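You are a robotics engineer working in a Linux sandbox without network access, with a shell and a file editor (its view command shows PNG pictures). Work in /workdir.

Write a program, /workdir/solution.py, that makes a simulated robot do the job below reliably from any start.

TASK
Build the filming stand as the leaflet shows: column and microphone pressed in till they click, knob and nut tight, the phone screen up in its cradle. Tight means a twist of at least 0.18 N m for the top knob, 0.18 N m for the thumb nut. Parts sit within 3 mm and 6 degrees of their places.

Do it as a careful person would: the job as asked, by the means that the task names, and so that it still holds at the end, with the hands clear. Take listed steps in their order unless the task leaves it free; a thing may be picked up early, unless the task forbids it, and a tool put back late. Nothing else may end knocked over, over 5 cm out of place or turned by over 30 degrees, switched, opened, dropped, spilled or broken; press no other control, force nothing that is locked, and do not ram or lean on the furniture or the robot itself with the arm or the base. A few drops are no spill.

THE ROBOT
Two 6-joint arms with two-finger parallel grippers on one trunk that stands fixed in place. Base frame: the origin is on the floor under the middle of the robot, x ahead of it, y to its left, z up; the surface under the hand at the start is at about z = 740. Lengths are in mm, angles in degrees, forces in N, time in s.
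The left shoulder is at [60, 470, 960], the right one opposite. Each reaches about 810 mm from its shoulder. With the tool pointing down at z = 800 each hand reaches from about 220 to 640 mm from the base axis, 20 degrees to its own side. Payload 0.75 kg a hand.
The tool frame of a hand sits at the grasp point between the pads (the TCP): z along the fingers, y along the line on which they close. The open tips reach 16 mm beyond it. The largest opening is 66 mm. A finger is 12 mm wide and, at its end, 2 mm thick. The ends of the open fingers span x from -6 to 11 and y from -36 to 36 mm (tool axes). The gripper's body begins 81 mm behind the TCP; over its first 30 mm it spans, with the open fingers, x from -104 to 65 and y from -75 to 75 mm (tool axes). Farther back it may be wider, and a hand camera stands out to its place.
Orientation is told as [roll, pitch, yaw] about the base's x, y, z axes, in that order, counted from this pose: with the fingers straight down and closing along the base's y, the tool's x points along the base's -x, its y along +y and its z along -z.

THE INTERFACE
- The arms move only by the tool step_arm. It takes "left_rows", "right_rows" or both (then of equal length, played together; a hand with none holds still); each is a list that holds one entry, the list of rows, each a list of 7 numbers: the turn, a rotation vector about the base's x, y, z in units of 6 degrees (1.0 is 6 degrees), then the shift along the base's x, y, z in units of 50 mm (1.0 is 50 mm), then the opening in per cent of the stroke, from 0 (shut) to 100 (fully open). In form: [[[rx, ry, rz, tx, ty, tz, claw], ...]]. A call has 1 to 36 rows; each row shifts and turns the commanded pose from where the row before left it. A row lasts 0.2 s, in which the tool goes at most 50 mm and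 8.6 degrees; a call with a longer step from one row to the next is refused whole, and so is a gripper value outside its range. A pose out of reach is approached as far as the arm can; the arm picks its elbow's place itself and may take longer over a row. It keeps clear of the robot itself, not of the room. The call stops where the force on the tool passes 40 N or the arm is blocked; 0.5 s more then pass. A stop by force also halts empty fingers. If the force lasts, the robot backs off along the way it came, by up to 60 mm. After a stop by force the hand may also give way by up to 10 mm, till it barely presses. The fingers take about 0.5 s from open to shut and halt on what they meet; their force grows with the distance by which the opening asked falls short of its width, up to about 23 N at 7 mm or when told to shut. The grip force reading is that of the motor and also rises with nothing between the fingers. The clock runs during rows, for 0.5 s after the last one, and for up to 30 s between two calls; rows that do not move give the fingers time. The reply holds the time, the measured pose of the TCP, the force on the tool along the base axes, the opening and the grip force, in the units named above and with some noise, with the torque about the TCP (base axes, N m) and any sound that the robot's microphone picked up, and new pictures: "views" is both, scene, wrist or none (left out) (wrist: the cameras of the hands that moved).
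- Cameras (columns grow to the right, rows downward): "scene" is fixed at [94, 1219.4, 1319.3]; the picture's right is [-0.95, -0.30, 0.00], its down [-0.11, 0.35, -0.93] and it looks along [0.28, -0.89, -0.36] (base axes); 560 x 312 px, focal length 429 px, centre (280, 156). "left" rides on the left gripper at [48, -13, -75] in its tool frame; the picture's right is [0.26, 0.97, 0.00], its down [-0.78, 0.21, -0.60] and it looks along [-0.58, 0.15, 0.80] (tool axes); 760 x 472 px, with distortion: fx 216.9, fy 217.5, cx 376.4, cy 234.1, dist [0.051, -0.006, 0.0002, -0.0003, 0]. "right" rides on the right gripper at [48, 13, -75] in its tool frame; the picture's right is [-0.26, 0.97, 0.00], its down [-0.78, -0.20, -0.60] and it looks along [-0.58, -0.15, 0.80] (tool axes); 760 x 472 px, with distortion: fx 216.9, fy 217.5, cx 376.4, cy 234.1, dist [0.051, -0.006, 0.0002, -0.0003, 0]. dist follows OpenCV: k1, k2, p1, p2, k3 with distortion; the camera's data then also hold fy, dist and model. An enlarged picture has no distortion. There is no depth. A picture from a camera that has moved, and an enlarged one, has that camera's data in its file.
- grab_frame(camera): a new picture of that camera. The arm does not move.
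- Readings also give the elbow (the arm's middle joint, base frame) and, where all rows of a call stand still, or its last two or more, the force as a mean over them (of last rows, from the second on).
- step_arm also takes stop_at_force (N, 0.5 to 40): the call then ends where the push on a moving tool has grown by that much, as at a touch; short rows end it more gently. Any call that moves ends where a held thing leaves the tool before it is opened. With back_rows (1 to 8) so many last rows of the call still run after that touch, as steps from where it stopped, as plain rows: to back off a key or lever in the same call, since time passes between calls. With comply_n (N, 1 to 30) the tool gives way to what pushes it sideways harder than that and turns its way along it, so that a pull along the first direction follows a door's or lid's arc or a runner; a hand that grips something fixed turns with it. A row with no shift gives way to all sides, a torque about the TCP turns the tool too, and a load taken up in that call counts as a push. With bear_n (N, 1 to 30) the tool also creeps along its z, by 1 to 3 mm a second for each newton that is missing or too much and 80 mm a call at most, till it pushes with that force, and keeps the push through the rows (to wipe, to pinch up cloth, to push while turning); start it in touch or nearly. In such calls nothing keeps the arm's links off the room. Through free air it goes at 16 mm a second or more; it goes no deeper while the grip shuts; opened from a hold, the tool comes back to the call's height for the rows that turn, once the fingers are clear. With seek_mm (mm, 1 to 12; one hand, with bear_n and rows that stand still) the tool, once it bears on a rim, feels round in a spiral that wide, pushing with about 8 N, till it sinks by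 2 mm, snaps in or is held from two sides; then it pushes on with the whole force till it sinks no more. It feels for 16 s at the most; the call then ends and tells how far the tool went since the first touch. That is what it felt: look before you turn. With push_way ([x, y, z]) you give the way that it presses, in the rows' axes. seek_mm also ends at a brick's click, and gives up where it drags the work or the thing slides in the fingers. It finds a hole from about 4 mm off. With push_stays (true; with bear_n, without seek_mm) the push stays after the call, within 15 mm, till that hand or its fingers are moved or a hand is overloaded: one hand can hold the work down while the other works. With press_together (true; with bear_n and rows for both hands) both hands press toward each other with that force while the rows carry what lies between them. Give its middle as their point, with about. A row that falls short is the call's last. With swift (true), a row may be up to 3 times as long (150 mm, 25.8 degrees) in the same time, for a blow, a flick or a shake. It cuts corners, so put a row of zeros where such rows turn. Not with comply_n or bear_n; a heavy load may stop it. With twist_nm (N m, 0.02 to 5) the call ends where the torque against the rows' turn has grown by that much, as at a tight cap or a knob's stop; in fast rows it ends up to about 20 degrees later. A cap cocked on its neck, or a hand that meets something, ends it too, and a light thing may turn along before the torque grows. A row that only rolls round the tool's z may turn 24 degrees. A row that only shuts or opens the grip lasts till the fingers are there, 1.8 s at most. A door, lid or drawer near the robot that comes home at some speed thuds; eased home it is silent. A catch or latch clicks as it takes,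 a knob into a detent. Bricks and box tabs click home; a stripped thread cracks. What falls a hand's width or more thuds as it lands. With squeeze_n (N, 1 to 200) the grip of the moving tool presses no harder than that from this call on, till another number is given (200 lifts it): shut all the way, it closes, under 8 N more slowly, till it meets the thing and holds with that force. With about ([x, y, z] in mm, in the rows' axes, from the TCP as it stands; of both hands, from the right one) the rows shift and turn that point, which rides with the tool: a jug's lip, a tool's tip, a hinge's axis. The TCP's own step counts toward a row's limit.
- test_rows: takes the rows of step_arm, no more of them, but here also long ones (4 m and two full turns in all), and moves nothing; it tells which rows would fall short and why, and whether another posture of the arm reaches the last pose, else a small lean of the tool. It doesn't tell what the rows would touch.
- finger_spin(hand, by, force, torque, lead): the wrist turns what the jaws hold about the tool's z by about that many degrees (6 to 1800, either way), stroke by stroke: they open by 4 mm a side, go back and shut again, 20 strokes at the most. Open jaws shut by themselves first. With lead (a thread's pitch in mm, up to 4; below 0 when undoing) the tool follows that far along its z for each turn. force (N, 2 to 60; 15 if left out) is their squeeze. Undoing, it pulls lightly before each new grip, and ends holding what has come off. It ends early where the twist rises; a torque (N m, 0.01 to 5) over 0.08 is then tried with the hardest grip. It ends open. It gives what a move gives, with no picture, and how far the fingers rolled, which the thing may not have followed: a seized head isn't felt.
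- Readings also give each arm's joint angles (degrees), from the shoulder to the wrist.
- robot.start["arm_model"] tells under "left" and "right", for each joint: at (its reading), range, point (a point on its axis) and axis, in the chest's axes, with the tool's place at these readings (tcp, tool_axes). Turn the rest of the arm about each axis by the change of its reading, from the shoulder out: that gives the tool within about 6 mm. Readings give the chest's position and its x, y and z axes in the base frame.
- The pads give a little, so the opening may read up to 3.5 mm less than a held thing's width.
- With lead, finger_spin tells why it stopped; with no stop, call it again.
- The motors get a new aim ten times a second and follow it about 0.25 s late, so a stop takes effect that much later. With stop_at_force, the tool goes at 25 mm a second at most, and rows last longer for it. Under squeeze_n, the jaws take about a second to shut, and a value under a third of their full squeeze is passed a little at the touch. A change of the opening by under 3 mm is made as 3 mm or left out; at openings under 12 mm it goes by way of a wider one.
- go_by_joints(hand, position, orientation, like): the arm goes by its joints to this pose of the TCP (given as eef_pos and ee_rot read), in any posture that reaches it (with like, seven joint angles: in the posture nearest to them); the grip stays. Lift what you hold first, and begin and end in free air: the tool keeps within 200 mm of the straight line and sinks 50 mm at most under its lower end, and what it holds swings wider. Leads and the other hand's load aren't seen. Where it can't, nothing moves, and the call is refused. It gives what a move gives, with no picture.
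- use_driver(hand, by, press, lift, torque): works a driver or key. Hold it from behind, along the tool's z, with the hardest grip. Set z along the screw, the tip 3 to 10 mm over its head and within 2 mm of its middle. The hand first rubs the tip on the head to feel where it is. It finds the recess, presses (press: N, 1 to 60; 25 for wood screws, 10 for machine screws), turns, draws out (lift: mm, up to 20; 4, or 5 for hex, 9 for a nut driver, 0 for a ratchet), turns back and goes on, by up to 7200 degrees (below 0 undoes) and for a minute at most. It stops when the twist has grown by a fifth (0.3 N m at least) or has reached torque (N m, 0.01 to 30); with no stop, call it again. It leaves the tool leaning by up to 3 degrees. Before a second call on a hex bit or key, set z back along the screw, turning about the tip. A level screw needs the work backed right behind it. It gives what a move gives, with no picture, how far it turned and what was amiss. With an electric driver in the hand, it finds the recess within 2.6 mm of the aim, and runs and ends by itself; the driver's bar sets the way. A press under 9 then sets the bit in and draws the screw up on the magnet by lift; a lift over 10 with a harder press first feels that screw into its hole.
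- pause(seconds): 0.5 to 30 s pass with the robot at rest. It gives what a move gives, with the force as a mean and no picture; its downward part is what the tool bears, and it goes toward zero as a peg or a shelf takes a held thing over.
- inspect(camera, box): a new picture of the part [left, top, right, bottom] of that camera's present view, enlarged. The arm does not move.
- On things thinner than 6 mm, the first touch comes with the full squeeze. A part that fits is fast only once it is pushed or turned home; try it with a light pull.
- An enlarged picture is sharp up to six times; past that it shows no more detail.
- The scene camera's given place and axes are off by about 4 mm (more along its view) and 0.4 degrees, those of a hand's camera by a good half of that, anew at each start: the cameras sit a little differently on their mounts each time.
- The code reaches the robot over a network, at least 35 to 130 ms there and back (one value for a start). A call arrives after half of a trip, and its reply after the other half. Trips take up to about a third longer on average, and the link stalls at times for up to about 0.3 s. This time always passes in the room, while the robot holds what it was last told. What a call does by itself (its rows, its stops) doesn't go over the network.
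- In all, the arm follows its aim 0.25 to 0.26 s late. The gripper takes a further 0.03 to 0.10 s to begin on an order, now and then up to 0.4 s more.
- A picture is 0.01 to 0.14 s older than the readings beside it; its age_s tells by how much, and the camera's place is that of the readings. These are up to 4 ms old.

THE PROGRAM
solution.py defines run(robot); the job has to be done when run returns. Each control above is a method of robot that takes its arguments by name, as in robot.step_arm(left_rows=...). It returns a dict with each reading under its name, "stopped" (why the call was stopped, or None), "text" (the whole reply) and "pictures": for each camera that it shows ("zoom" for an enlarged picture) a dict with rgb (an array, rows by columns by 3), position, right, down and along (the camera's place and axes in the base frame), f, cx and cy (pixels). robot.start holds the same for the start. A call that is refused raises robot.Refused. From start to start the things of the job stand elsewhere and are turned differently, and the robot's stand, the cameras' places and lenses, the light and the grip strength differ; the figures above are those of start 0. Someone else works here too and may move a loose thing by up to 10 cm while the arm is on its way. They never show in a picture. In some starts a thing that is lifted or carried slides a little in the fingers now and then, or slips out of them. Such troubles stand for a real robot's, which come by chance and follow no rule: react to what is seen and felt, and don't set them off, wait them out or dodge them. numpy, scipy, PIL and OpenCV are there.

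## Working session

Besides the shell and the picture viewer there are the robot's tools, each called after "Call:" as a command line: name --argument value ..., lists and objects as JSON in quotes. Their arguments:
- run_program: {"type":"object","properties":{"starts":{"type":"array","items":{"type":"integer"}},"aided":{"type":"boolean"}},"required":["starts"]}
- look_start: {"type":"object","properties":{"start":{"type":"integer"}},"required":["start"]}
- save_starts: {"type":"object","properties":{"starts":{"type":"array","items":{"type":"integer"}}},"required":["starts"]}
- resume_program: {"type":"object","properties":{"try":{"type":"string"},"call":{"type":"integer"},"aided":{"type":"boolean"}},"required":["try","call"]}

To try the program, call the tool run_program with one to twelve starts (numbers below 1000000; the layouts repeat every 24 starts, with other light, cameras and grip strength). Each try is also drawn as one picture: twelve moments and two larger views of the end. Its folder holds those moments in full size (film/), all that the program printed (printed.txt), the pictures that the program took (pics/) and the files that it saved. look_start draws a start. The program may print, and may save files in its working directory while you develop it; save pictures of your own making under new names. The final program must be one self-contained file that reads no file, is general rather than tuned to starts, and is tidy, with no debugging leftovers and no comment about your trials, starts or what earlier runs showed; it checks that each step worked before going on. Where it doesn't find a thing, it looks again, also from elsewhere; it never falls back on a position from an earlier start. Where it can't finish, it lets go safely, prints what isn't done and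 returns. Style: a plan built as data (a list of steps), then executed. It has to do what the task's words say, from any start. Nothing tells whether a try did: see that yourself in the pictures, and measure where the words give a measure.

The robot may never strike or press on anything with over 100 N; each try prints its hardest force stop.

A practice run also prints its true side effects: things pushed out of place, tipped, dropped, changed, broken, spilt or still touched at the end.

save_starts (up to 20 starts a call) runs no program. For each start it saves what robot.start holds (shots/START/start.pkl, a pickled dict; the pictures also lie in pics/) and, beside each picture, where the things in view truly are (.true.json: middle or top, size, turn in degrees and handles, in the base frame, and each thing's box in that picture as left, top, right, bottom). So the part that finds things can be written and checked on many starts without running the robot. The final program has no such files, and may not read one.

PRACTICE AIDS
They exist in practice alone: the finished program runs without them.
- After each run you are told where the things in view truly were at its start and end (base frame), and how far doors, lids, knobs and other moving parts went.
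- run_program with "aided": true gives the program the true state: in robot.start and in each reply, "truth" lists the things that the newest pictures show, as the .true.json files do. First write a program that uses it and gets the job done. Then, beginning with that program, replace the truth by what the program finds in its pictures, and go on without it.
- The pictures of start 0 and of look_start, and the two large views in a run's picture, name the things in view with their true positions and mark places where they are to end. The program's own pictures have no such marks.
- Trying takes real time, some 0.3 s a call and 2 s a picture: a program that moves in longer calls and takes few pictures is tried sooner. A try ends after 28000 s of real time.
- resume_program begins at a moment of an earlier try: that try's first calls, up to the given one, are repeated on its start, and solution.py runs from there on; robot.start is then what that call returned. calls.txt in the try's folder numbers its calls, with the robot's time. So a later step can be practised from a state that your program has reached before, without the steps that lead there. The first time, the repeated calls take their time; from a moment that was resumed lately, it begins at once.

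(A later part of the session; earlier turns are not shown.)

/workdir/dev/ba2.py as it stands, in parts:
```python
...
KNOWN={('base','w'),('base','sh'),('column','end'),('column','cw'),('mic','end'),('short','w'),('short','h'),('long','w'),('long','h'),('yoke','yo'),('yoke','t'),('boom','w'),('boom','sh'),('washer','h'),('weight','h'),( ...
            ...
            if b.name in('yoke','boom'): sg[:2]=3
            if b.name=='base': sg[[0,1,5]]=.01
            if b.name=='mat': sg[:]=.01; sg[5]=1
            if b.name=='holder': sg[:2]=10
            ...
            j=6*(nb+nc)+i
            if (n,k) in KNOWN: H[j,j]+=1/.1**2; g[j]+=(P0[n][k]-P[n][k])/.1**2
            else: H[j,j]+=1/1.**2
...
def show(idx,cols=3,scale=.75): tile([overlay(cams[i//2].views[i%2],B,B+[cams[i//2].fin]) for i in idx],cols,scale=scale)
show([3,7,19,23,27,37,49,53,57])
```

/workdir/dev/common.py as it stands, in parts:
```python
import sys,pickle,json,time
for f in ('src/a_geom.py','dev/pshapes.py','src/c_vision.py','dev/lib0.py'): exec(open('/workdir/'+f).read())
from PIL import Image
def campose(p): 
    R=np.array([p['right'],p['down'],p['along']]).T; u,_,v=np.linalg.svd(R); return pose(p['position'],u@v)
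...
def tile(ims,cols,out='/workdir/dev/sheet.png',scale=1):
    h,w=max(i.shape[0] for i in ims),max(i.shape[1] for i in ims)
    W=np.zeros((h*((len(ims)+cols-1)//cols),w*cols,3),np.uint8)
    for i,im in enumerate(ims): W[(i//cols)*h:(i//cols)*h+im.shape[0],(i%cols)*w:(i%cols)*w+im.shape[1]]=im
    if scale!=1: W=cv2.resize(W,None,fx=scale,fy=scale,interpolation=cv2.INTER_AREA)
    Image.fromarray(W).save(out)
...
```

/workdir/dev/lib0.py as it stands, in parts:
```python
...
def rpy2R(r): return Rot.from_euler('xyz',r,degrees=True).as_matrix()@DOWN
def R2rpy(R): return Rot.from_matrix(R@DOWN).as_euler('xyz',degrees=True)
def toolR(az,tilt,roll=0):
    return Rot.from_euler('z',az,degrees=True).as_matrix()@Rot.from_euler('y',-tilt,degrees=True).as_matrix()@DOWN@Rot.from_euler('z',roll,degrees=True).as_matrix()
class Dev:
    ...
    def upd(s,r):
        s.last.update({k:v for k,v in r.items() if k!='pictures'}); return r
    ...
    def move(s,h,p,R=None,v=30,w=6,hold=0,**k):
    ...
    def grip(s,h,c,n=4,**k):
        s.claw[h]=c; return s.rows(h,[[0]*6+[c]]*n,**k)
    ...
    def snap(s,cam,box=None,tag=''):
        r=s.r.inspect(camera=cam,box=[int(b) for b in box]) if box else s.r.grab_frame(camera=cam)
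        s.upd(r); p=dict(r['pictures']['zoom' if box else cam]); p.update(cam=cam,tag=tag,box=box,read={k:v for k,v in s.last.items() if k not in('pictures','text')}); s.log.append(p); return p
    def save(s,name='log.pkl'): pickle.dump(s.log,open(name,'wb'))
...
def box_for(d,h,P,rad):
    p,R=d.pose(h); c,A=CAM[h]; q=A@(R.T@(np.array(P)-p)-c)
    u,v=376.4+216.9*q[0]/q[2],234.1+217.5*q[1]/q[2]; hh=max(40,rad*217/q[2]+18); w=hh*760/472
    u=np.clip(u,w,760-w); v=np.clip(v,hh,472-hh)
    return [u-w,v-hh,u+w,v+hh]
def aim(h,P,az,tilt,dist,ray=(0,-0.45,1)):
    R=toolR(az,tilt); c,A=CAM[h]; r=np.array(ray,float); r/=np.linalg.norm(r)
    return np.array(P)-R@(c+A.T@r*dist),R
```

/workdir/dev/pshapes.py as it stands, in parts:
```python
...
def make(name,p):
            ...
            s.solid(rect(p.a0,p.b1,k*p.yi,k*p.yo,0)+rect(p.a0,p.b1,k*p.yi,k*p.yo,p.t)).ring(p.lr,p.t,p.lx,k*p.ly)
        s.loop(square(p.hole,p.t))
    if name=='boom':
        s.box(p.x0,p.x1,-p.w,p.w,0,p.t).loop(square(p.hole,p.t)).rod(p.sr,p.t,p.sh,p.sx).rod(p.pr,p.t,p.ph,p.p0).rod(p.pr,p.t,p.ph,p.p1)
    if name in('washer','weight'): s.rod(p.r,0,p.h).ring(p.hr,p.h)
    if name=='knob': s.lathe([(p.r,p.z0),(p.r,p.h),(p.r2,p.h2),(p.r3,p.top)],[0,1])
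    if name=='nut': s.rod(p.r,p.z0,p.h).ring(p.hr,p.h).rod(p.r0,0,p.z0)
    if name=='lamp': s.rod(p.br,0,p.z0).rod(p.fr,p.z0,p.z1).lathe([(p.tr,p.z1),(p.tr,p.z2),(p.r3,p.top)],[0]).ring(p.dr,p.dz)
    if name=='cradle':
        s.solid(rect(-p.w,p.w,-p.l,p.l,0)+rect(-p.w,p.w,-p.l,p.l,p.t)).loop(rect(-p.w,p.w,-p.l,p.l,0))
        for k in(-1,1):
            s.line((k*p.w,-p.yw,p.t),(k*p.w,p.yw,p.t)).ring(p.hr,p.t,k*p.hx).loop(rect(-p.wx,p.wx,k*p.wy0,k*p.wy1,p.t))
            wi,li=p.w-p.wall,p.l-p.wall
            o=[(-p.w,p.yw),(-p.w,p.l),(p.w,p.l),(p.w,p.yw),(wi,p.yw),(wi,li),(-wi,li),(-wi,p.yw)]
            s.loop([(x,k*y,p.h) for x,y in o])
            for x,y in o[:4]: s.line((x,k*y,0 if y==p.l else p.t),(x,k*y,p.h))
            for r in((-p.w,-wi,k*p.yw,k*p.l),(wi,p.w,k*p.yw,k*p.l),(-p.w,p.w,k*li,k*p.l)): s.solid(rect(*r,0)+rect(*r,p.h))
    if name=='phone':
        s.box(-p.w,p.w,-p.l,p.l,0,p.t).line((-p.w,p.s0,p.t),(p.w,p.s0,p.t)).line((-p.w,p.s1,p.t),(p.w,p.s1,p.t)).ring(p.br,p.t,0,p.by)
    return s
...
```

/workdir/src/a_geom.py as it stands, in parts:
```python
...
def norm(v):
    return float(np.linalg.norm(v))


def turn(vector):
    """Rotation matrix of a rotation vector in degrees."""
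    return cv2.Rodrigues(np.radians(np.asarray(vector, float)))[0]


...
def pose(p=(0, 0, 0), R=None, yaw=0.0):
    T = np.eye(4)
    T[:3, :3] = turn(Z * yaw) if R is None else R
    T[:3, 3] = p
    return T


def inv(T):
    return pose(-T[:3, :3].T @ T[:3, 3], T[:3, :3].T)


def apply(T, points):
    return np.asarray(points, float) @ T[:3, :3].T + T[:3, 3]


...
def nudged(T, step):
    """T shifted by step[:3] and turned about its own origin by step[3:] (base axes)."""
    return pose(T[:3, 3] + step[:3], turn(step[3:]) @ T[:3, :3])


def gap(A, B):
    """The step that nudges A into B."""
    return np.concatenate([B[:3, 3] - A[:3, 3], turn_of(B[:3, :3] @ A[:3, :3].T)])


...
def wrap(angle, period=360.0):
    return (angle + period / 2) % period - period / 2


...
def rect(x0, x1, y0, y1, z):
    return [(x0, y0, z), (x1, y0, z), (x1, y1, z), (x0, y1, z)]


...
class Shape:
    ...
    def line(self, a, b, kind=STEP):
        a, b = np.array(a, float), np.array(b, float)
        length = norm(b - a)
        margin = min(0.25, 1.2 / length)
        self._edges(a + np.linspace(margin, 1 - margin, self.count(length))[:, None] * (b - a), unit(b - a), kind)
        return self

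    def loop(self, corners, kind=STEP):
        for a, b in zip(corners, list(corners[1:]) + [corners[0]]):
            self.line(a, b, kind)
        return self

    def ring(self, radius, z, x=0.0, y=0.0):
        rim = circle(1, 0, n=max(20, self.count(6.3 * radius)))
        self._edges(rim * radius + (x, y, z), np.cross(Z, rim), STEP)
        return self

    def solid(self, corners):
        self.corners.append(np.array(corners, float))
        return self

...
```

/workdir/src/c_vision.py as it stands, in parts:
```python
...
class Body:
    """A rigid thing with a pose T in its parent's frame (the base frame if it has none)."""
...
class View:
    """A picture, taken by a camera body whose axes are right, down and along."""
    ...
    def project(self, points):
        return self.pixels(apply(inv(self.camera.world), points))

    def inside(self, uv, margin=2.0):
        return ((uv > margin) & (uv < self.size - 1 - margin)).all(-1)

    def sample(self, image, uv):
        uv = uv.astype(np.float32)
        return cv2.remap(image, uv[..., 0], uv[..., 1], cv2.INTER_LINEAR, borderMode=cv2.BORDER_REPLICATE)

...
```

View /workdir/dev/sheet.png

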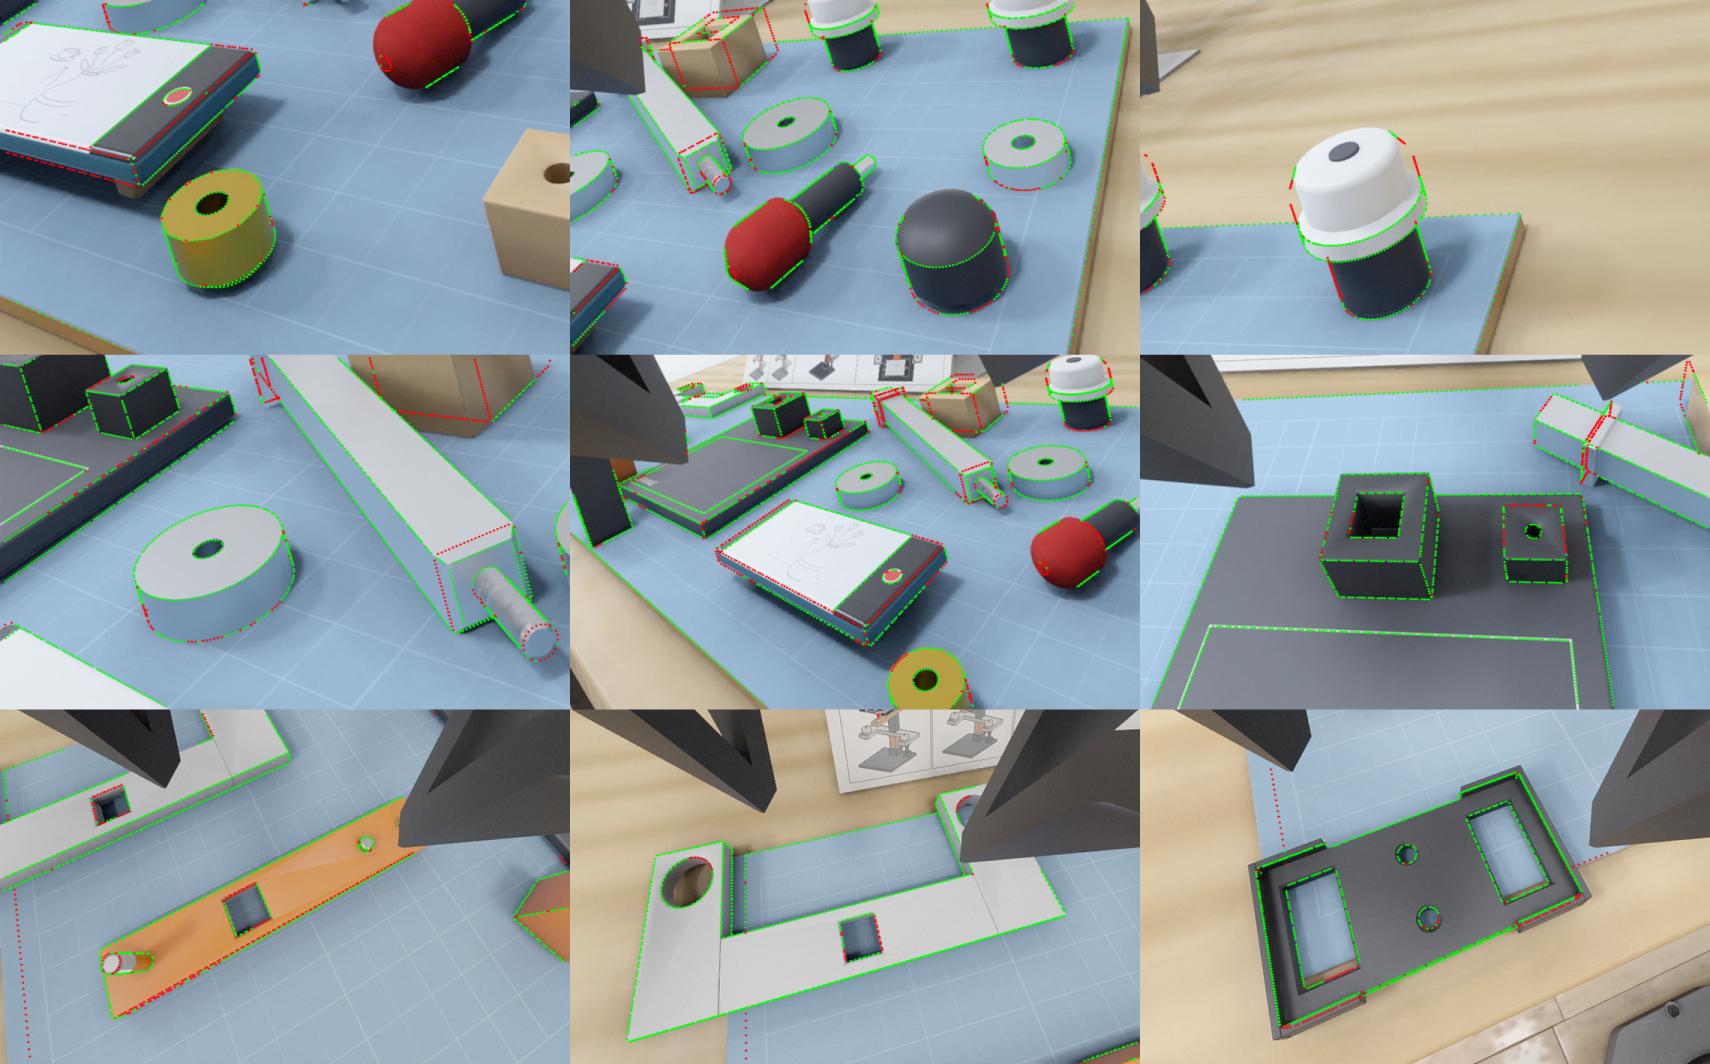

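```bash
cd /workdir; python3 - <<'EOF'
s=open('dev/pshapes.py').read()
a=s.index("    if name=='cradle':"); b=s.index("    if name=='phone':")
s=s[:a]+'''    if name=='cradle':
        s.solid(rect(-p.pw,p.pw,-p.l+2,p.l-2,0)+rect(-p.pw,p.pw,-p.l+2,p.l-2,p.t))
        for k in(-1,1):
            s.line((k*p.pw,-p.yw,p.t),(k*p.pw,p.yw,p.t)).line((k*p.pw,-p.yw,0),(k*p.pw,p.yw,0)).ring(p.hr,p.t,k*p.hx).loop(rect(-p.wx,p.wx,k*p.wy0,k*p.wy1,p.t))
            wi,li=p.wi,p.li
            o=[(-p.w,p.yw),(-p.w,p.l),(p.w,p.l),(p.w,p.yw),(wi,p.yw),(wi,li),(-wi,li),(-wi,p.yw)]
            s.loop([(x,k*y,p.h) for x,y in o])
            for x,y in o[:4]: s.line((x,k*y,p.z0),(x,k*y,p.h))
            for (x,y),(u,v) in zip(o[:3],o[1:4]): s.line((x,k*y,p.z0),(u,k*v,p.z0))
            for r in((-p.w,-wi,k*p.yw,k*p.l),(wi,p.w,k*p.yw,k*p.l),(-p.w,p.w,k*li,k*p.l)): s.solid(rect(*r,p.z0)+rect(*r,p.h))
'''+s[b:]
open('dev/pshapes.py','w').write(s)
EOF
cat > dev/o2.py <<'EOF'
exec(open('dev/common.py').read())
L=pickle.load(open('runs/008_start0/log.pkl','rb')); CT,BT,P=pickle.load(open('dev/ba2.pkl','rb'))
def ortho(i,x0,x1,y0,y1,h,S):
    v=View(L[i],Body('c',None,CT[i//2])); xs,ys=np.meshgrid(np.arange(x1,x0,-1/S),np.arange(y1,y0,-1/S),indexing='ij')
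    uv=v.project(np.stack([xs,ys,0*xs+h],-1)); return v.sample(v.rgb,uv),v.inside(uv),xs[:,0],ys[0]
from scipy.signal import find_peaks
from scipy.ndimage import gaussian_filter1d as G
for i in (5,13,21,37,41,49,48,56):
    im,m,xs,ys=ortho(i,350,680,-420,420,746,4); a=im.astype(float); blue=m&(a[...,2]>a[...,0]+25)
    g=np.log(a.mean(2)+25)
    for ax,c in((0,xs),(1,ys)):
        r=G(g,1.5,axis=ax)-G(g,6,axis=ax); n=blue.sum(1-ax); p=(np.clip(r,-.05,.05)*blue).sum(1-ax)/(n+50)
        k,_=find_peaks(p,height=.006,distance=40); print(i,'xy'[ax],' '.join('%.1f%s'%(c[j],'*' if p[j]>.03 else '') for j in k))
im=ortho(48,340,700,200,420,746,2)[0]; im2=ortho(29,580,680,-220,-120,778,5)[0]; im3=ortho(4,370,470,-420,-320,766,5)[0]
tile([im,im2,im3,cv2.resize(L[37]['rgb'][::-1,::-1][30:200,500:760],None,fx=2,fy=2,interpolation=cv2.INTER_CUBIC)],4,scale=.8)
print(BT[-2:])
EOF
python3 dev/o2.py
```

```text
5 x 585.2 565.2 545.0 525.5 505.0 484.8 464.5 444.5*
5 y -195.8 -216.0 -244.0 -276.8 -297.2 -316.8 -336.5 -377.2 -396.0*
13 x 605.5 585.2 565.2 545.0 525.2 509.0
13 y -316.8 -336.5 -377.2 -396.0*
21 x 545.2 525.5 505.0 484.8 464.8
21 y -81.0* -95.8 -115.2 -135.8* -175.8 -195.5 -216.0
37 x 664.0* 645.2 625.2 605.2 594.5 565.2 545.2 525.5 505.0
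37 y 125.5 99.0* 85.2 65.0 44.5 25.0 4.5 -15.0 -55.8 -81.8 -95.8 -115.2 -135.8
41 x 545.5 525.8 505.2 485.0* 465.0* 444.8 424.8 414.8 404.5* 384.5* 365.5
41 y 206.8 186.2 165.8* 145.2 125.8 105.2 91.5 65.0 38.8 25.0
49 x 663.8 645.2 605.2 585.0 565.0 545.0 525.2* 504.8 484.8 464.8* 444.5 424.5 404.5 384.5
49 y 405.5 386.5 367.0 345.8 326.2 306.0 286.2 275.2 246.2* 226.0 206.2 186.0 165.5* 145.2 125.5 105.2 92.2*
48 x 662.0 644.5 604.5 591.5 564.8 544.5 525.2 501.2 484.5 464.5 444.5 424.2 404.2 384.2 365.5
48 y 405.0 386.5 326.2 305.8 286.2 276.2 246.2 225.8 186.0 165.5 125.5 105.2 89.0 38.5 24.8 4.8 -55.5 -65.8 -99.2* -209.0
56 x 601.0 578.0 505.0 485.2 464.5 444.2 424.0 412.5 398.8 383.2 364.2*
56 y 396.5 386.5 370.2* 304.5 290.0 272.5 243.8 85.8 -110.5
[('mat', array([[  1.  ,  -0.  ,  -0.  , 515.  ],
       [  0.  ,   1.  ,  -0.  ,   0.  ],
       [  0.  ,   0.  ,   1.  , 745.96],
       [  0.  ,   0.  ,   0.  ,   1.  ]])), ('holder', array([[   1.  ,   -0.  ,    0.  ,  627.19],
       [   0.  ,    1.  ,    0.  , -160.87],
       [  -0.  ,   -0.  ,    1.  ,  746.05],
       [   0.  ,    0.  ,    0.  ,    1.  ]]))]
```

View /workdir/dev/sheet.png

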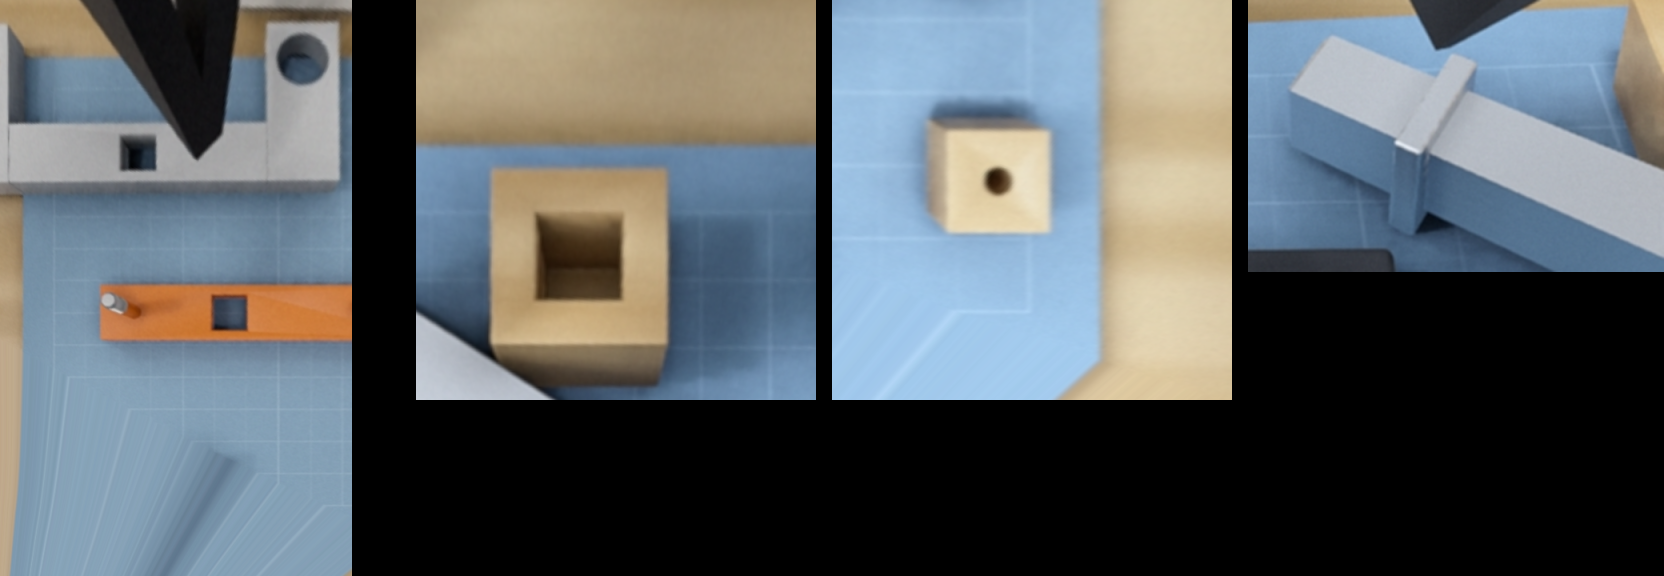

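```bash
cd /workdir; python3 - <<'EOF'
s=open('dev/ba2.py').read()
s=s.replace("if (n,k) in KNOWN: H[j,j]+=1/.1**2; g[j]+=(P0[n][k]-P[n][k])/.1**2","if n=='mat' and k[0] in 'gp': H[j,j]+=1e8; g[j]+=(P0[n][k]-P[n][k])*1e8\n            elif (n,k) in KNOWN: H[j,j]+=1/.3**2; g[j]+=(P0[n][k]-P[n][k])/.3**2")
s=s.replace("if b.name=='mat': sg[:]=.01; sg[5]=1","if b.name=='mat': sg[:]=.001; m=pose((515,5,746))")
s=s.replace("if b.name=='base': sg[[0,1,5]]=.01","")
s=s.replace("show([3,7,19,23,27,37,49,53,57])","show([3,19,33,37,57,59])")
open('dev/ba2.py','w').write(s)
EOF
python3 dev/ba2.py "(3,2,2,1,1,1)" 1 "BT[-2]=('mat',pose((515,5,746))); BT[-1]=('holder',pose((629,-161,746))); P['mat']=dict(P0['mat']); P['lamp'].update(tr=17,z2=42,r3=14,top=45.5); P['column'].update(c0=27,c1=33); P['cradle'].update(pw=29.6,w=31.5,l=62.5,wi=28.8,li=59.8,z0=0); P['cradle'].pop('wall'); P['phone'].update(w=28,l=59,t=9)"
```

```text
3 0.5957852351208404
2 0.5929204268493512
2 0.5927927336037975
1 0.5947284961917986
1 0.5967198012798368
1 0.598319784089787
mat x0=-149.85 x1=149.57 y0=-399.93 y1=399.38 gx=-130.00 gy=-380.00 px=20.00 py=20.00
base w=168.82 t=11.59 sx=55.18 sw=39.31 sh=41.43 hole=20.25 mx=55.21 my=-61.78 mw=23.40 mh=29.41 mr=3.05 f0=-76.07 f1=22.10 fw=72.81
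column w=20.27 c0=27.43 c1=33.29 cw=29.44 top=195.03 ch=2.11 tw=16.00 sr=3.86 end=217.52
mic pr=2.90 p1=13.77 hr=6.85 h1=43.50 r0=7.14 z0=43.63 R=11.31 z1=47.87 z2=67.19 r3=2.42 end=73.69
short w=29.58 h=54.50 hole=20.63
long w=29.47 h=74.32 hole=20.95
yoke b0=-17.29 b1=16.81 a0=-75.04 yi=75.05 yo=116.87 t=15.49 hole=20.09 lx=-53.62 ly=95.66 lr=14.78
boom x0=-114.45 x1=75.09 w=15.75 t=15.31 hole=20.15 sx=55.35 sr=3.83 sh=56.18 p0=-103.65 p1=-75.66 pr=3.78 ph=21.48
washer r=15.02 h=9.06 hr=4.23
weight r=21.06 h=11.92 hr=4.07
knob r=15.46 h=17.10 r2=12.50 h2=21.17 r3=5.25 top=21.79 z0=1.13
nut r=12.64 h=15.87 hr=4.08 z0=3.62 r0=8.63
lamp br=14.55 z0=23.61 fr=20.05 z1=28.88 tr=17.00 z2=44.15 r3=14.86 top=46.20 dr=4.90 dz=46.17
cradle w=31.52 l=61.18 t=7.73 h=14.53 yw=30.72 wy0=32.05 wy1=52.67 wx=19.82 hx=13.71 hr=3.44 pw=28.66 wi=28.77 li=61.18 z0=0.11
phone w=27.67 l=58.47 t=6.51 s0=-39.16 s1=53.76 by=-48.88 br=3.96
holder w=44.07 h=31.93 hole=21.44
```

View /workdir/dev/sheet.png

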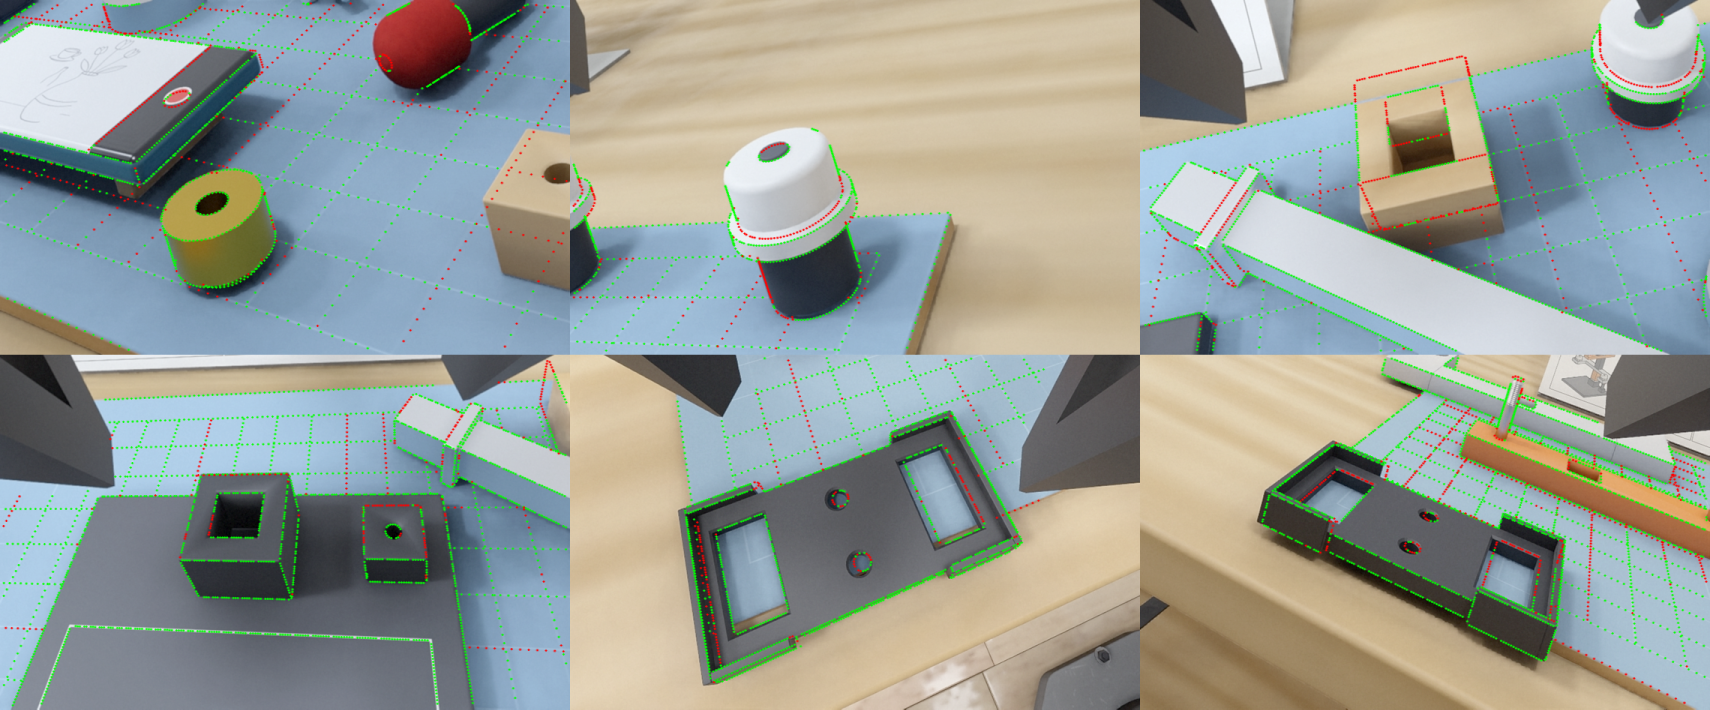

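```bash
cd /workdir; cat > src/d_kin.py <<'EOF'
# ---------------------------------------------------------------------------
# Kinematics of one arm: waist, shoulder, elbow, forearm roll, wrist pitch, wrist roll
# ---------------------------------------------------------------------------
UPPER_ARM, FOREARM, HAND = np.array([60.0, 0.0, 300.0]), 300.0, 199.7
TOOL_AXES = np.array([[0.0, 0, 1], [0, 1, 0], [-1, 0, 0]])
JOINT_AXES = (Z, Y, Y, X, Y, X)
JOINT_LOW = np.array([-170, -100, 22, -168, -100, -170])
JOINT_HIGH = np.array([170, 66, 172, 168, 120, 170])


def frames(shoulder, q):
    """The frames of the six joints, then that of the tool."""
    offsets = (shoulder, 0 * X, UPPER_ARM, 0 * X, FOREARM * X, 0 * X)
    T, result = np.eye(4), []
    for offset, axis, angle in zip(offsets, JOINT_AXES, q - np.array([0, 0, 90, 0, 0, 0])):
        T = T @ pose(offset, turn(axis * angle))
        result.append(T)
    return result + [T @ pose(HAND * X, TOOL_AXES)]


def tool_pose(shoulder, q):
    return frames(shoulder, q)[-1]


def jacobian(shoulder, q):
    """The tool's step (mm, degrees) for a degree of each joint."""
    *joints, tool = frames(shoulder, q)
    axes = np.array([T[:3, :3] @ axis for T, axis in zip(joints, JOINT_AXES)])
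    levers = tool[:3, 3] - np.array([T[:3, 3] for T in joints])
    return np.vstack([np.radians(np.cross(axes, levers)).T, axes.T])


def joints_for(shoulder, T, like=None):
    """Joint angles that put the tool at T (the wrist's posture nearest to like), or None."""
    wrist = T[:3, 3] - HAND * T[:3, 2] - shoulder
    upper, span = norm(UPPER_ARM), norm(wrist)
    if not 60 < span < upper + FOREARM:
        return None
    rise = np.arcsin(wrist[2] / span)
    lean = 90 - np.degrees(rise + np.arccos((upper ** 2 + span ** 2 - FOREARM ** 2) / (2 * upper * span)))
    droop = np.degrees(np.arccos((FOREARM ** 2 + span ** 2 - upper ** 2) / (2 * FOREARM * span)) - rise)
    waist = np.degrees(np.arctan2(wrist[1], wrist[0]))
    shoulder_angle = lean - np.degrees(np.arctan2(UPPER_ARM[0], UPPER_ARM[2]))
    W = (turn(Z * waist) @ turn(Y * droop)).T @ T[:3, :3] @ TOOL_AXES.T
    roll, pitch, spin = np.degrees([np.arctan2(W[1, 0], -W[2, 0]), np.arccos(np.clip(W[0, 0], -1, 1)),
                                    np.arctan2(W[0, 1], W[0, 2])])
    arm = [waist, shoulder_angle, droop + 90 - shoulder_angle]
    options = [np.array(arm + [roll, pitch, spin]), np.array(arm + [wrap(roll + 180), -pitch, wrap(spin + 180)])]
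    return options[0] if like is None else min(options, key=lambda q: np.abs(q - like)[3:].sum())
EOF
sed -i "s#'src/c_vision.py',#'src/c_vision.py','src/d_kin.py',#" dev/common.py
cat > dev/err1.py <<'EOF'
exec(open('dev/common.py').read())
L=pickle.load(open('runs/008_start0/log.pkl','rb')); CT,BT,P=pickle.load(open('dev/ba2.pkl','rb'))
for h in('right','left'):
    sh=np.array([60,470 if h=='left' else -470,960.]); idx=[i for i in range(0,60,2) if L[i]['cam']==h]
    tools=[pose(L[i]['read'][h+'_eef_pos'],rpy2R(L[i]['read'][h+'_ee_rot'])) for i in idx]
    M=[inv(t)@campose(L[i]) for t,i in zip(tools,idx)]; M0=nudged(M[0],np.median([gap(M[0],m) for m in M],0)); print(np.round(M0,4).tolist(), np.std([gap(M0,m) for m in M],0))
    for i,t in zip(idx,tools):
        q=joints_for(sh,campose(L[i])@inv(M0)); qt=joints_for(sh,CT[i//2]@inv(M0))
        print(q,np.delete(L[i]['read'][h+'_joint angles'],2)*[1 if h=='right' else -1,1,1,1 if h=='right' else -1,1,1 if h=='right' else -1]-q if i<4 or i==40 else '',qt-q)
EOF
python3 dev/err1.py
```

```text
[[-0.2574, -0.7757, -0.5762, 47.9219], [0.9663, -0.206, -0.1543, 12.7563], [0.001, -0.5965, 0.8026, -75.324], [0.0, 0.0, 0.0, 1.0]] [0.24 0.18 0.21 0.04 0.04 0.04]
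[ 27.42  18.11 101.29   2.04  65.02  17.34] [-0.02  0.09 -0.19 -0.04  0.08 -0.04] [-1.06 -0.61  0.29  3.36 -0.13  4.94]
[ -11.11  -10.07  154.49   74.64   42.54 -127.5 ] [-0.09  0.17 -0.09 -0.04  0.06 -0.1 ] [-2.13 -0.52  0.77  3.32  0.01  4.25]
[19.48 33.93 76.05  2.21 74.99 17.83]  [-1.25 -0.6   0.54  3.66 -0.51  4.61]
[  -5.97    2.24  140.69   79.93   35.18 -120.31]  [-1.93 -0.72  0.69  2.73  0.    5.22]
[12.65 28.29 85.5   2.29 71.05 17.57]  [-1.27 -0.66  0.58  3.69 -0.62  4.54]
[ -15.87   -1.89  145.12   78.56   36.92 -121.76]  [-2.   -0.55  0.45  2.52  0.18  5.48]
[10.04 39.22 68.3   2.36 77.22 17.76]  [-1.22 -0.5   0.36  3.67 -0.42  4.68]
[ -13.26    6.9   136.2    82.1    33.99 -120.75]  [-1.84 -0.56  0.63  2.91  0.02  5.2 ]
[ 9.29 60.64 24.47  2.17 97.15 16.25]  [-1.24  1.55 -3.51  3.79  1.75  4.84]
[ -10.13   15.06  120.94   76.72   34.76 -112.17]  [-1.72 -0.52  0.66  3.22 -0.03  4.99]
[34.27 46.49 54.81  1.84 80.75 15.94]  [-1.14 -0.74  0.85  3.46 -0.66  4.66]
[  12.8    12.89  129.39   84.86   34.67 -123.08]  [-1.64 -0.9   1.    3.   -0.46  5.01]
[35.44 26.99 87.24  2.18 67.67 15.54]  [-1.11 -0.63  0.57  3.42 -0.39  4.82]
[   5.95   -0.43  145.07   83.12   39.28 -129.2 ]  [-1.94 -0.96  0.95  2.84 -0.18  4.98]Traceback (most recent call last):
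  File "/workdir/dev/err1.py", line 9, in <module>
    print(q,np.delete(L[i]['read'][h+'_joint angles'],2)*[1 if h=='right' else -1,1,1,1 if h=='right' else -1,1,1 if h=='right' else -1]-q if i<4 or i==40 else '',qt-q)
                                                                                                                                                                   ~~^~
TypeError: unsupported operand type(s) for -: 'NoneType' and 'float'
```

```bash
cd /workdir; cat > dev/err2.py <<'EOF'
exec(open('dev/common.py').read())
from scipy.optimize import least_squares
def loads(sh,q):
    F=frames(sh,q); tool=F[-1]
    masses=[(0.8,apply(F[1],UPPER_ARM*.6)),(0.75,apply(F[2],X*170)),(0.8,apply(tool,[-15,0,-125]))]
    t=np.zeros(6)
    for j in range(6):
        ax=F[j][:3,:3]@JOINT_AXES[j]
        for k,(m,c) in enumerate(masses):
            if j<=(1,2,5)[k]: t[j]+=np.cross(c-F[j][:3,3],-Z*9.81*m)@ax/1000
    return t
def study(data,sh,M0):
    Q=[joints_for(sh,t,like) for t,c,like in data]; G=[loads(sh,q) for q in Q]
    def model(x,q,g,use):
        o=x[:6].copy()
        if 'c' in use: o+=x[12:18]*g
        if 'b' in use: o+=x[18:24]*np.tanh(g/np.array([1,.3,.3,.05,.05,.02]))
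        if 's' in use: o+=x[24:30]*np.sin(np.radians(q))+x[30:36]*np.cos(np.radians(q))
        if 'g' in use: o+=x[24:30]*np.radians(q)
        T=tool_pose(sh,q+o)@(nudged(M0,x[6:12]) if 'm' in use else M0)
        if 'w' in use: T=pose(x[36:39],turn(x[39:42]))@T
        return T
    for use in('','m','mw','mc','mb','mcb','ms','mg','mcbw','mcbs','mcbsw'):
        W=np.array([1/.3]*3+[1/.1]*3)
        f=lambda x:np.concatenate([gap(model(x,q,g,use),d[1])*W for q,g,d in zip(Q,G,data)]+[x/np.r_[[4]*6,[3]*3,[.5]*3,[1]*24,[5]*3,[1]*3]])
        x=least_squares(f,np.zeros(42),loss='soft_l1').x; r=np.array([gap(model(x,q,g,use),d[1]) for q,g,d in zip(Q,G,data)])
        print(use,'rms',r.std(0),' '.join(k+str(x[s]) for k,s in(('o',slice(0,6)),('m',slice(6,12)),('c',slice(12,18)),('b',slice(18,24)),('s',slice(24,36)),('g',slice(24,30)),('w',slice(36,42))) if k in use+'o'))
if __name__=='__main__':
  L=pickle.load(open('runs/008_start0/log.pkl','rb')); CT,BT,P=pickle.load(open('dev/ba2.pkl','rb'))
  for h in('right','left'):
    sh=np.array([60,470 if h=='left' else -470,960.]); idx=[i for i in range(0,60,2) if L[i]['cam']==h]
    tools=[pose(L[i]['read'][h+'_eef_pos'],rpy2R(L[i]['read'][h+'_ee_rot'])) for i in idx]
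    M=[inv(t)@campose(L[i]) for t,i in zip(tools,idx)]; M0=nudged(M[0],np.median([gap(M[0],m) for m in M],0))
    study([(t,CT[i//2],None) for t,i in zip(tools,idx) if norm(t[:3,3]-HAND*t[:3,2]-sh)<595],sh,M0)
EOF
python3 dev/err2.py
```

```text
 rms [0.65 1.4  0.54 0.19 0.12 0.05] o[-1.22 -0.75  0.88  3.57 -0.67  4.74]
m rms [0.65 0.32 0.44 0.15 0.12 0.04] o[-1.13 -0.21  0.61  3.63 -0.75  4.65] m[ 0.17 -0.58 -3.68 -0.02 -0.17  0.06]
mw rms [0.3  0.32 0.38 0.06 0.13 0.04] o[-2.1   0.53  0.31  3.56 -0.78  4.73] m[ 1.05  2.34 -0.91 -0.01  0.11  0.01] w[ 2.7   0.27  3.15  0.27 -0.65  0.94]
mc rms [0.64 0.32 0.45 0.16 0.11 0.04] o[-1.15 -0.23  0.42  3.58 -0.77  4.65] m[ 0.31 -0.27 -3.59 -0.08 -0.15  0.06] c[-0.    0.    0.06 -0.15  0.07  0.04]
mb rms [0.66 0.31 0.44 0.15 0.11 0.04] o[-1.13 -0.2   0.58  3.7  -0.75  4.59] m[ 0.31 -0.8  -3.72  0.08 -0.1   0.07] b[ 0.   -0.01  0.04  0.02 -0.12  0.42]
mcb rms [0.64 0.32 0.45 0.15 0.11 0.04] o[-1.15 -0.24  0.44  3.65 -0.76  4.6 ] m[ 0.54 -0.49 -3.61  0.02 -0.05  0.06] c[-0.    0.    0.04 -0.02  0.17  0.01] b[ 0.   -0.01  0.03 -0.03 -0.16  0.38]
ms rms [0.57 0.27 0.35 0.14 0.11 0.06] o[-1.24  0.43  0.45  3.28 -1.    4.74] m[ 0.78  0.79 -2.63 -0.02 -0.1   0.03] s[ 0.17 -0.4   0.13 -0.17  0.15 -0.21 -0.16 -0.67  0.19  0.34  0.48 -0.17]
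mg rms [0.57 0.28 0.41 0.15 0.1  0.06] o[-1.4  -0.31  0.82  3.61 -0.3   4.58] m[ 0.88  0.75 -2.53 -0.02 -0.07  0.04] g[ 0.21 -0.03 -0.17 -0.3  -0.33 -0.2 ]
mcbw rms [0.29 0.32 0.37 0.06 0.12 0.04] o[-2.09  0.47  0.49  3.63 -0.7   4.65] m[ 1.6   2.27 -0.55  0.12  0.27  0.01] c[ 0.    0.01 -0.11 -0.34  0.35  0.  ] b[ 0.    0.03  0.03  0.05 -0.25  0.07] w[ 2.74 -0.3   3.24  0.24 -0.65  0.9 ]
mcbs rms [0.55 0.26 0.33 0.14 0.11 0.06] o[-1.2  -0.22  2.    3.3  -1.28  4.64] m[ 1.15  0.55 -2.67  0.1   0.01  0.04] c[ 0.    0.13 -0.55  0.21 -0.1   0.01] b[-0.   -0.01  0.11 -0.01 -0.04  0.33] s[ 0.15 -1.23  0.24 -0.09  0.24 -0.31 -0.2  -0.48  0.7   0.38  0.89 -0.1 ]
mcbsw rms [0.25 0.29 0.34 0.05 0.1  0.05] o[-2.48  0.63  1.65  3.63 -0.89  4.42] m[1.88 2.88 0.27 0.1  0.08 0.01] c[ 0.    0.06 -0.5   0.07  0.43 -0.  ] b[ 0.    0.04  0.1   0.21 -0.07 -0.03] s[ 0.19 -0.6   0.24  0.   -0.11 -0.45  0.12 -0.24  0.47 -0.02  0.55  0.25] w[ 2.86  0.16  4.61  0.26 -0.65  0.98]
 rms [1.66 0.51 1.03 0.14 0.13 0.07] o[ 0.05  0.47 -0.72 -0.36  0.35 -4.34]
m rms [0.34 0.29 0.69 0.11 0.08 0.07] o[ 0.13 -0.07 -0.34 -0.37  0.29 -4.21] m[ 0.61 -1.68  2.71 -0.01  0.25 -0.02]
mw rms [0.3  0.17 0.17 0.03 0.08 0.04] o[-0.64 -0.56 -0.19 -0.12  0.43 -4.22] m[-0.1  -2.46  1.82 -0.16  0.07 -0.  ] w[-2.37 -1.49 -0.49 -0.04  0.54  0.77]
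mc rms [0.35 0.16 0.61 0.12 0.08 0.05] o[ 0.13 -0.03 -0.73 -0.33  0.25 -4.18] m[ 0.05 -1.78  2.78  0.02  0.12 -0.01] c[-0.   -0.02  0.17  0.74  0.24 -0.01]
mb rms [0.28 0.3  0.64 0.12 0.1  0.05] o[ 0.17 -0.08 -0.25 -0.31  0.28 -4.19] m[ 0.25 -2.26  2.57  0.1   0.17 -0.01] b[ 0.   -0.01 -0.02  0.17 -0.02 -0.1 ]
mcb rms [0.34 0.15 0.6  0.12 0.08 0.04] o[ 0.14 -0.01 -0.68 -0.35  0.26 -4.19] m[-0.04 -1.93  2.73  0.06  0.11 -0.01] c[-0.   -0.02  0.17  0.06  0.37 -0.  ] b[-0.   -0.   -0.04  0.17 -0.04 -0.1 ]
ms rms [0.25 0.16 0.57 0.1  0.1  0.04] o[ 0.   -0.18 -0.23 -0.06  0.13 -4.27] m[-0.02 -1.98  2.34 -0.03  0.18 -0.01] s[-0.16 -0.17  0.16 -0.04 -0.02  0.23  0.08  0.15  0.13 -0.29 -0.01  0.1 ]
mg rms [0.3  0.15 0.57 0.11 0.09 0.04] o[ 0.14 -0.01  0.21 -0.3   0.24 -4.17] m[-0.04 -2.11  2.27  0.02  0.19 -0.  ] g[-0.04 -0.26 -0.18  0.06 -0.12  0.16]
mcbw rms [0.24 0.15 0.17 0.02 0.07 0.04] o[-0.58 -0.57 -0.38 -0.11  0.39 -4.22] m[ 0.02 -2.28  1.82 -0.13  0.09 -0.  ] c[-0.   -0.    0.11  0.04 -0.04 -0.  ] b[-0.   -0.04 -0.02  0.02 -0.07 -0.22] w[-2.31 -2.01 -0.49 -0.05  0.53  0.71]
mcbs rms [0.24 0.17 0.52 0.1  0.09 0.03] o[ 0.12  0.3   0.32  0.15 -0.05 -4.39] m[ 0.02 -2.41  1.92 -0.    0.28 -0.  ] c[ 0.   -0.06 -0.18  0.07  0.38  0.  ] b[ 0.    0.02  0.02 -0.11 -0.18  0.07] s[-0.1   0.13  0.25 -0.02  0.12  0.32  0.04 -0.07  0.27 -0.42  0.05  0.24]
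mcbsw rms [0.21 0.12 0.15 0.02 0.08 0.04] o[-0.6  -0.55  0.08 -0.04  0.14 -4.23] m[ 0.05 -2.06  1.9  -0.17  0.05 -0.01] c[ 0.    0.01 -0.07  0.01  0.17 -0.  ] b[-0.   -0.03  0.    0.09 -0.11 -0.15] s[ 0.   -0.24  0.22  0.01  0.26 -0.02  0.04 -0.1   0.19 -0.15  0.07  0.01] w[-2.27 -1.96 -0.42 -0.04  0.53  0.69]
```

```bash
cd /workdir; cat >> dev/lib0.py <<'EOF'
SH={'left':np.array([60,470,960.]),'right':np.array([60,-470,960.])}
def qread(d,h):
    sg=1 if h=='right' else -1; q=np.delete(d.last[h+'_joint angles'],2)*[sg,1,1,sg,1,sg]
    r=joints_for(SH[h],pose(*d.pose(h)),q); return q if r is None else r
def qcmd(d,h): return joints_for(SH[h],pose(*d.cmd[h]),qread(d,h))
def jmove(d,h,q,n=None,hold=0,**k):
    q0=qcmd(d,h); n=n or int(np.abs(q-q0).max()/2.5)+1
    Ts=[pose(*d.cmd[h])]+[tool_pose(SH[h],q0+(q-q0)*(i+1)/n) for i in range(n)]
    rows=[[*(g[3:]/6),*(g[:3]/50),d.claw[h]] for g in map(gap,Ts,Ts[1:])]+[[0]*6+[d.claw[h]]]*hold
    for i in range(0,len(rows),36):
        r=d.rows(h,rows[i:i+36],**k)
        if r['stopped']: print('stopped',r['stopped']); break
    d.cmd[h]=(Ts[-1][:3,3],Ts[-1][:3,:3]); return r
EOF
cat > dev/e3.py <<'EOF'
np.set_printoptions(precision=2,suppress=True,linewidth=200)
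def run(robot):
    d=Dev(robot); rec=[]
    def note(h,tag): rec.append((h,tag,qcmd(d,h),qread(d,h),np.r_[d.last.get(h+'_mean force',d.last[h+'_contact_force']),d.last[h+'_moment']],np.r_[d.last[h+'_contact_force']],d.last['time_s']))
    for h,sg in(('right',1),('left',-1)):
        for P,az,tilt in(([540,-30*sg,1000],40*sg,55),([450,-280*sg,850],20*sg,10))[:2 if h=='right' else 1]:
            r=d.upd(robot.go_by_joints(hand=h,position=P,orientation=list(R2rpy(toolR(az,tilt))))); d.cmd[h]=(np.array(P,float),toolR(az,tilt)); note(h,'goj')
            q=qcmd(d,h)
            for name,dq,n in(('+3',3,3),('0',0,3),('-3',-3,8),('0',0,1),('+.3',.3,1),('+.6',.6,1),('+.7',.7,1),('.4',.4,1),('.1',.1,1),('-.2',-.2,1),('-.5',-.5,1),('-.8',-.8,1),('-1.1',-1.1,1),('-1.4',-1.4,1),('-1.7',-1.7,1),('-2',-2,1)):
                jmove(d,h,q+dq*np.array([1,-1,1,1,1,1]),n); note(h,name)
                if name in('+3','0','-3','-2'): d.upd(robot.pause(seconds=2)); note(h,' wait')
        d.move(h,[330,-280*sg,1030],toolR(0,0))
    pickle.dump(rec,open('rec.pkl','wb'))
    # the gripper, seen by the other hand
    p,R=aim('left',[420,-90,1030],-75,50,300,(0,-.3,1)); d.move('left',p,R)
    for roll,c in((0,100),(90,100),(-90,100),(45,30),(160,30)):
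        d.claw['right']=c; d.move('right',[420,-90,940],toolR(45,0,roll),hold=3); d.snap('left',None,'g%d'%roll); d.snap('left',box_for(d,'left',[420,-90,1030],130),'g%d'%roll)
    for c in(100,60,30,0):
        d.grip('left',c); d.snap('left',None,'own%d'%c)
    d.save()
EOF
cat src/a_geom.py src/d_kin.py dev/lib0.py dev/e3.py > solution.py
```

```text
(no output)
```

Call:
run_program --starts '[0]'

```text
start 0: the program ran to its end; ended at 131 s after 92 calls; force stops 0; side effects: none; picture: runs/009_start0/film.png
truly, at the start (base frame, mm): short spacer middle [423.0, 122.0, 773.0], turned -163.0 degrees; long spacer middle [383.0, 22.0, 783.0], turned -8.0 degrees; lamp yoke middle [625.0, 328.0, 754.0], turned 90.0 degrees; spot lamp middle [634.0, -249.0, 769.0], turned -109.0 degrees; spot lamp middle [630.0, -358.0, 769.0], turned -91.0 degrees; camera boom middle [503.0, 255.0, 774.0], turned 0.0 degrees; thick washer middle [544.0, -369.0, 750.0], turned 93.0 degrees; counterweight middle [503.0, -154.0, 752.0], turned 10.0 degrees; counterweight middle [551.0, -256.0, 752.0], turned -65.0 degrees; phone cradle middle [381.0, 343.0, 753.0], turned 91.0 degrees; phone middle [425.0, -195.0, 762.0], turned -90.0 degrees; square column middle [567.0, -157.0, 759.0], turned -122.0 degrees; top knob middle [488.0, -359.0, 758.0], turned -180.0 degrees; thumb nut middle [395.0, -282.0, 754.0], turned 101.0 degrees; microphone middle [498.0, -300.0, 756.0], turned -12.0 degrees; stand base middle [500.0, 5.0, 767.0], turned -90.0 degrees
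truly, at the end (base frame, mm): short spacer middle [423.0, 122.0, 773.0], turned -163.0 degrees; long spacer middle [383.0, 22.0, 783.0], turned -8.0 degrees; lamp yoke middle [625.0, 328.0, 754.0], turned 90.0 degrees; spot lamp middle [634.0, -249.0, 769.0], turned -109.0 degrees; spot lamp middle [630.0, -358.0, 769.0], turned -91.0 degrees; camera boom middle [503.0, 255.0, 774.0], turned 0.0 degrees; thick washer middle [544.0, -369.0, 750.0], turned 93.0 degrees; counterweight middle [503.0, -154.0, 752.0], turned 10.0 degrees; counterweight middle [551.0, -256.0, 752.0], turned -65.0 degrees; phone cradle middle [381.0, 343.0, 753.0], turned 91.0 degrees; phone middle [425.0, -195.0, 762.0], turned -90.0 degrees; square column middle [567.0, -157.0, 759.0], turned -122.0 degrees; top knob middle [488.0, -359.0, 758.0], turned -180.0 degrees; thumb nut middle [395.0, -282.0, 754.0], turned 101.0 degrees; microphone middle [498.0, -300.0, 756.0], turned -12.0 degrees; stand base middle [500.0, 5.0, 767.0], turned -90.0 degrees
```

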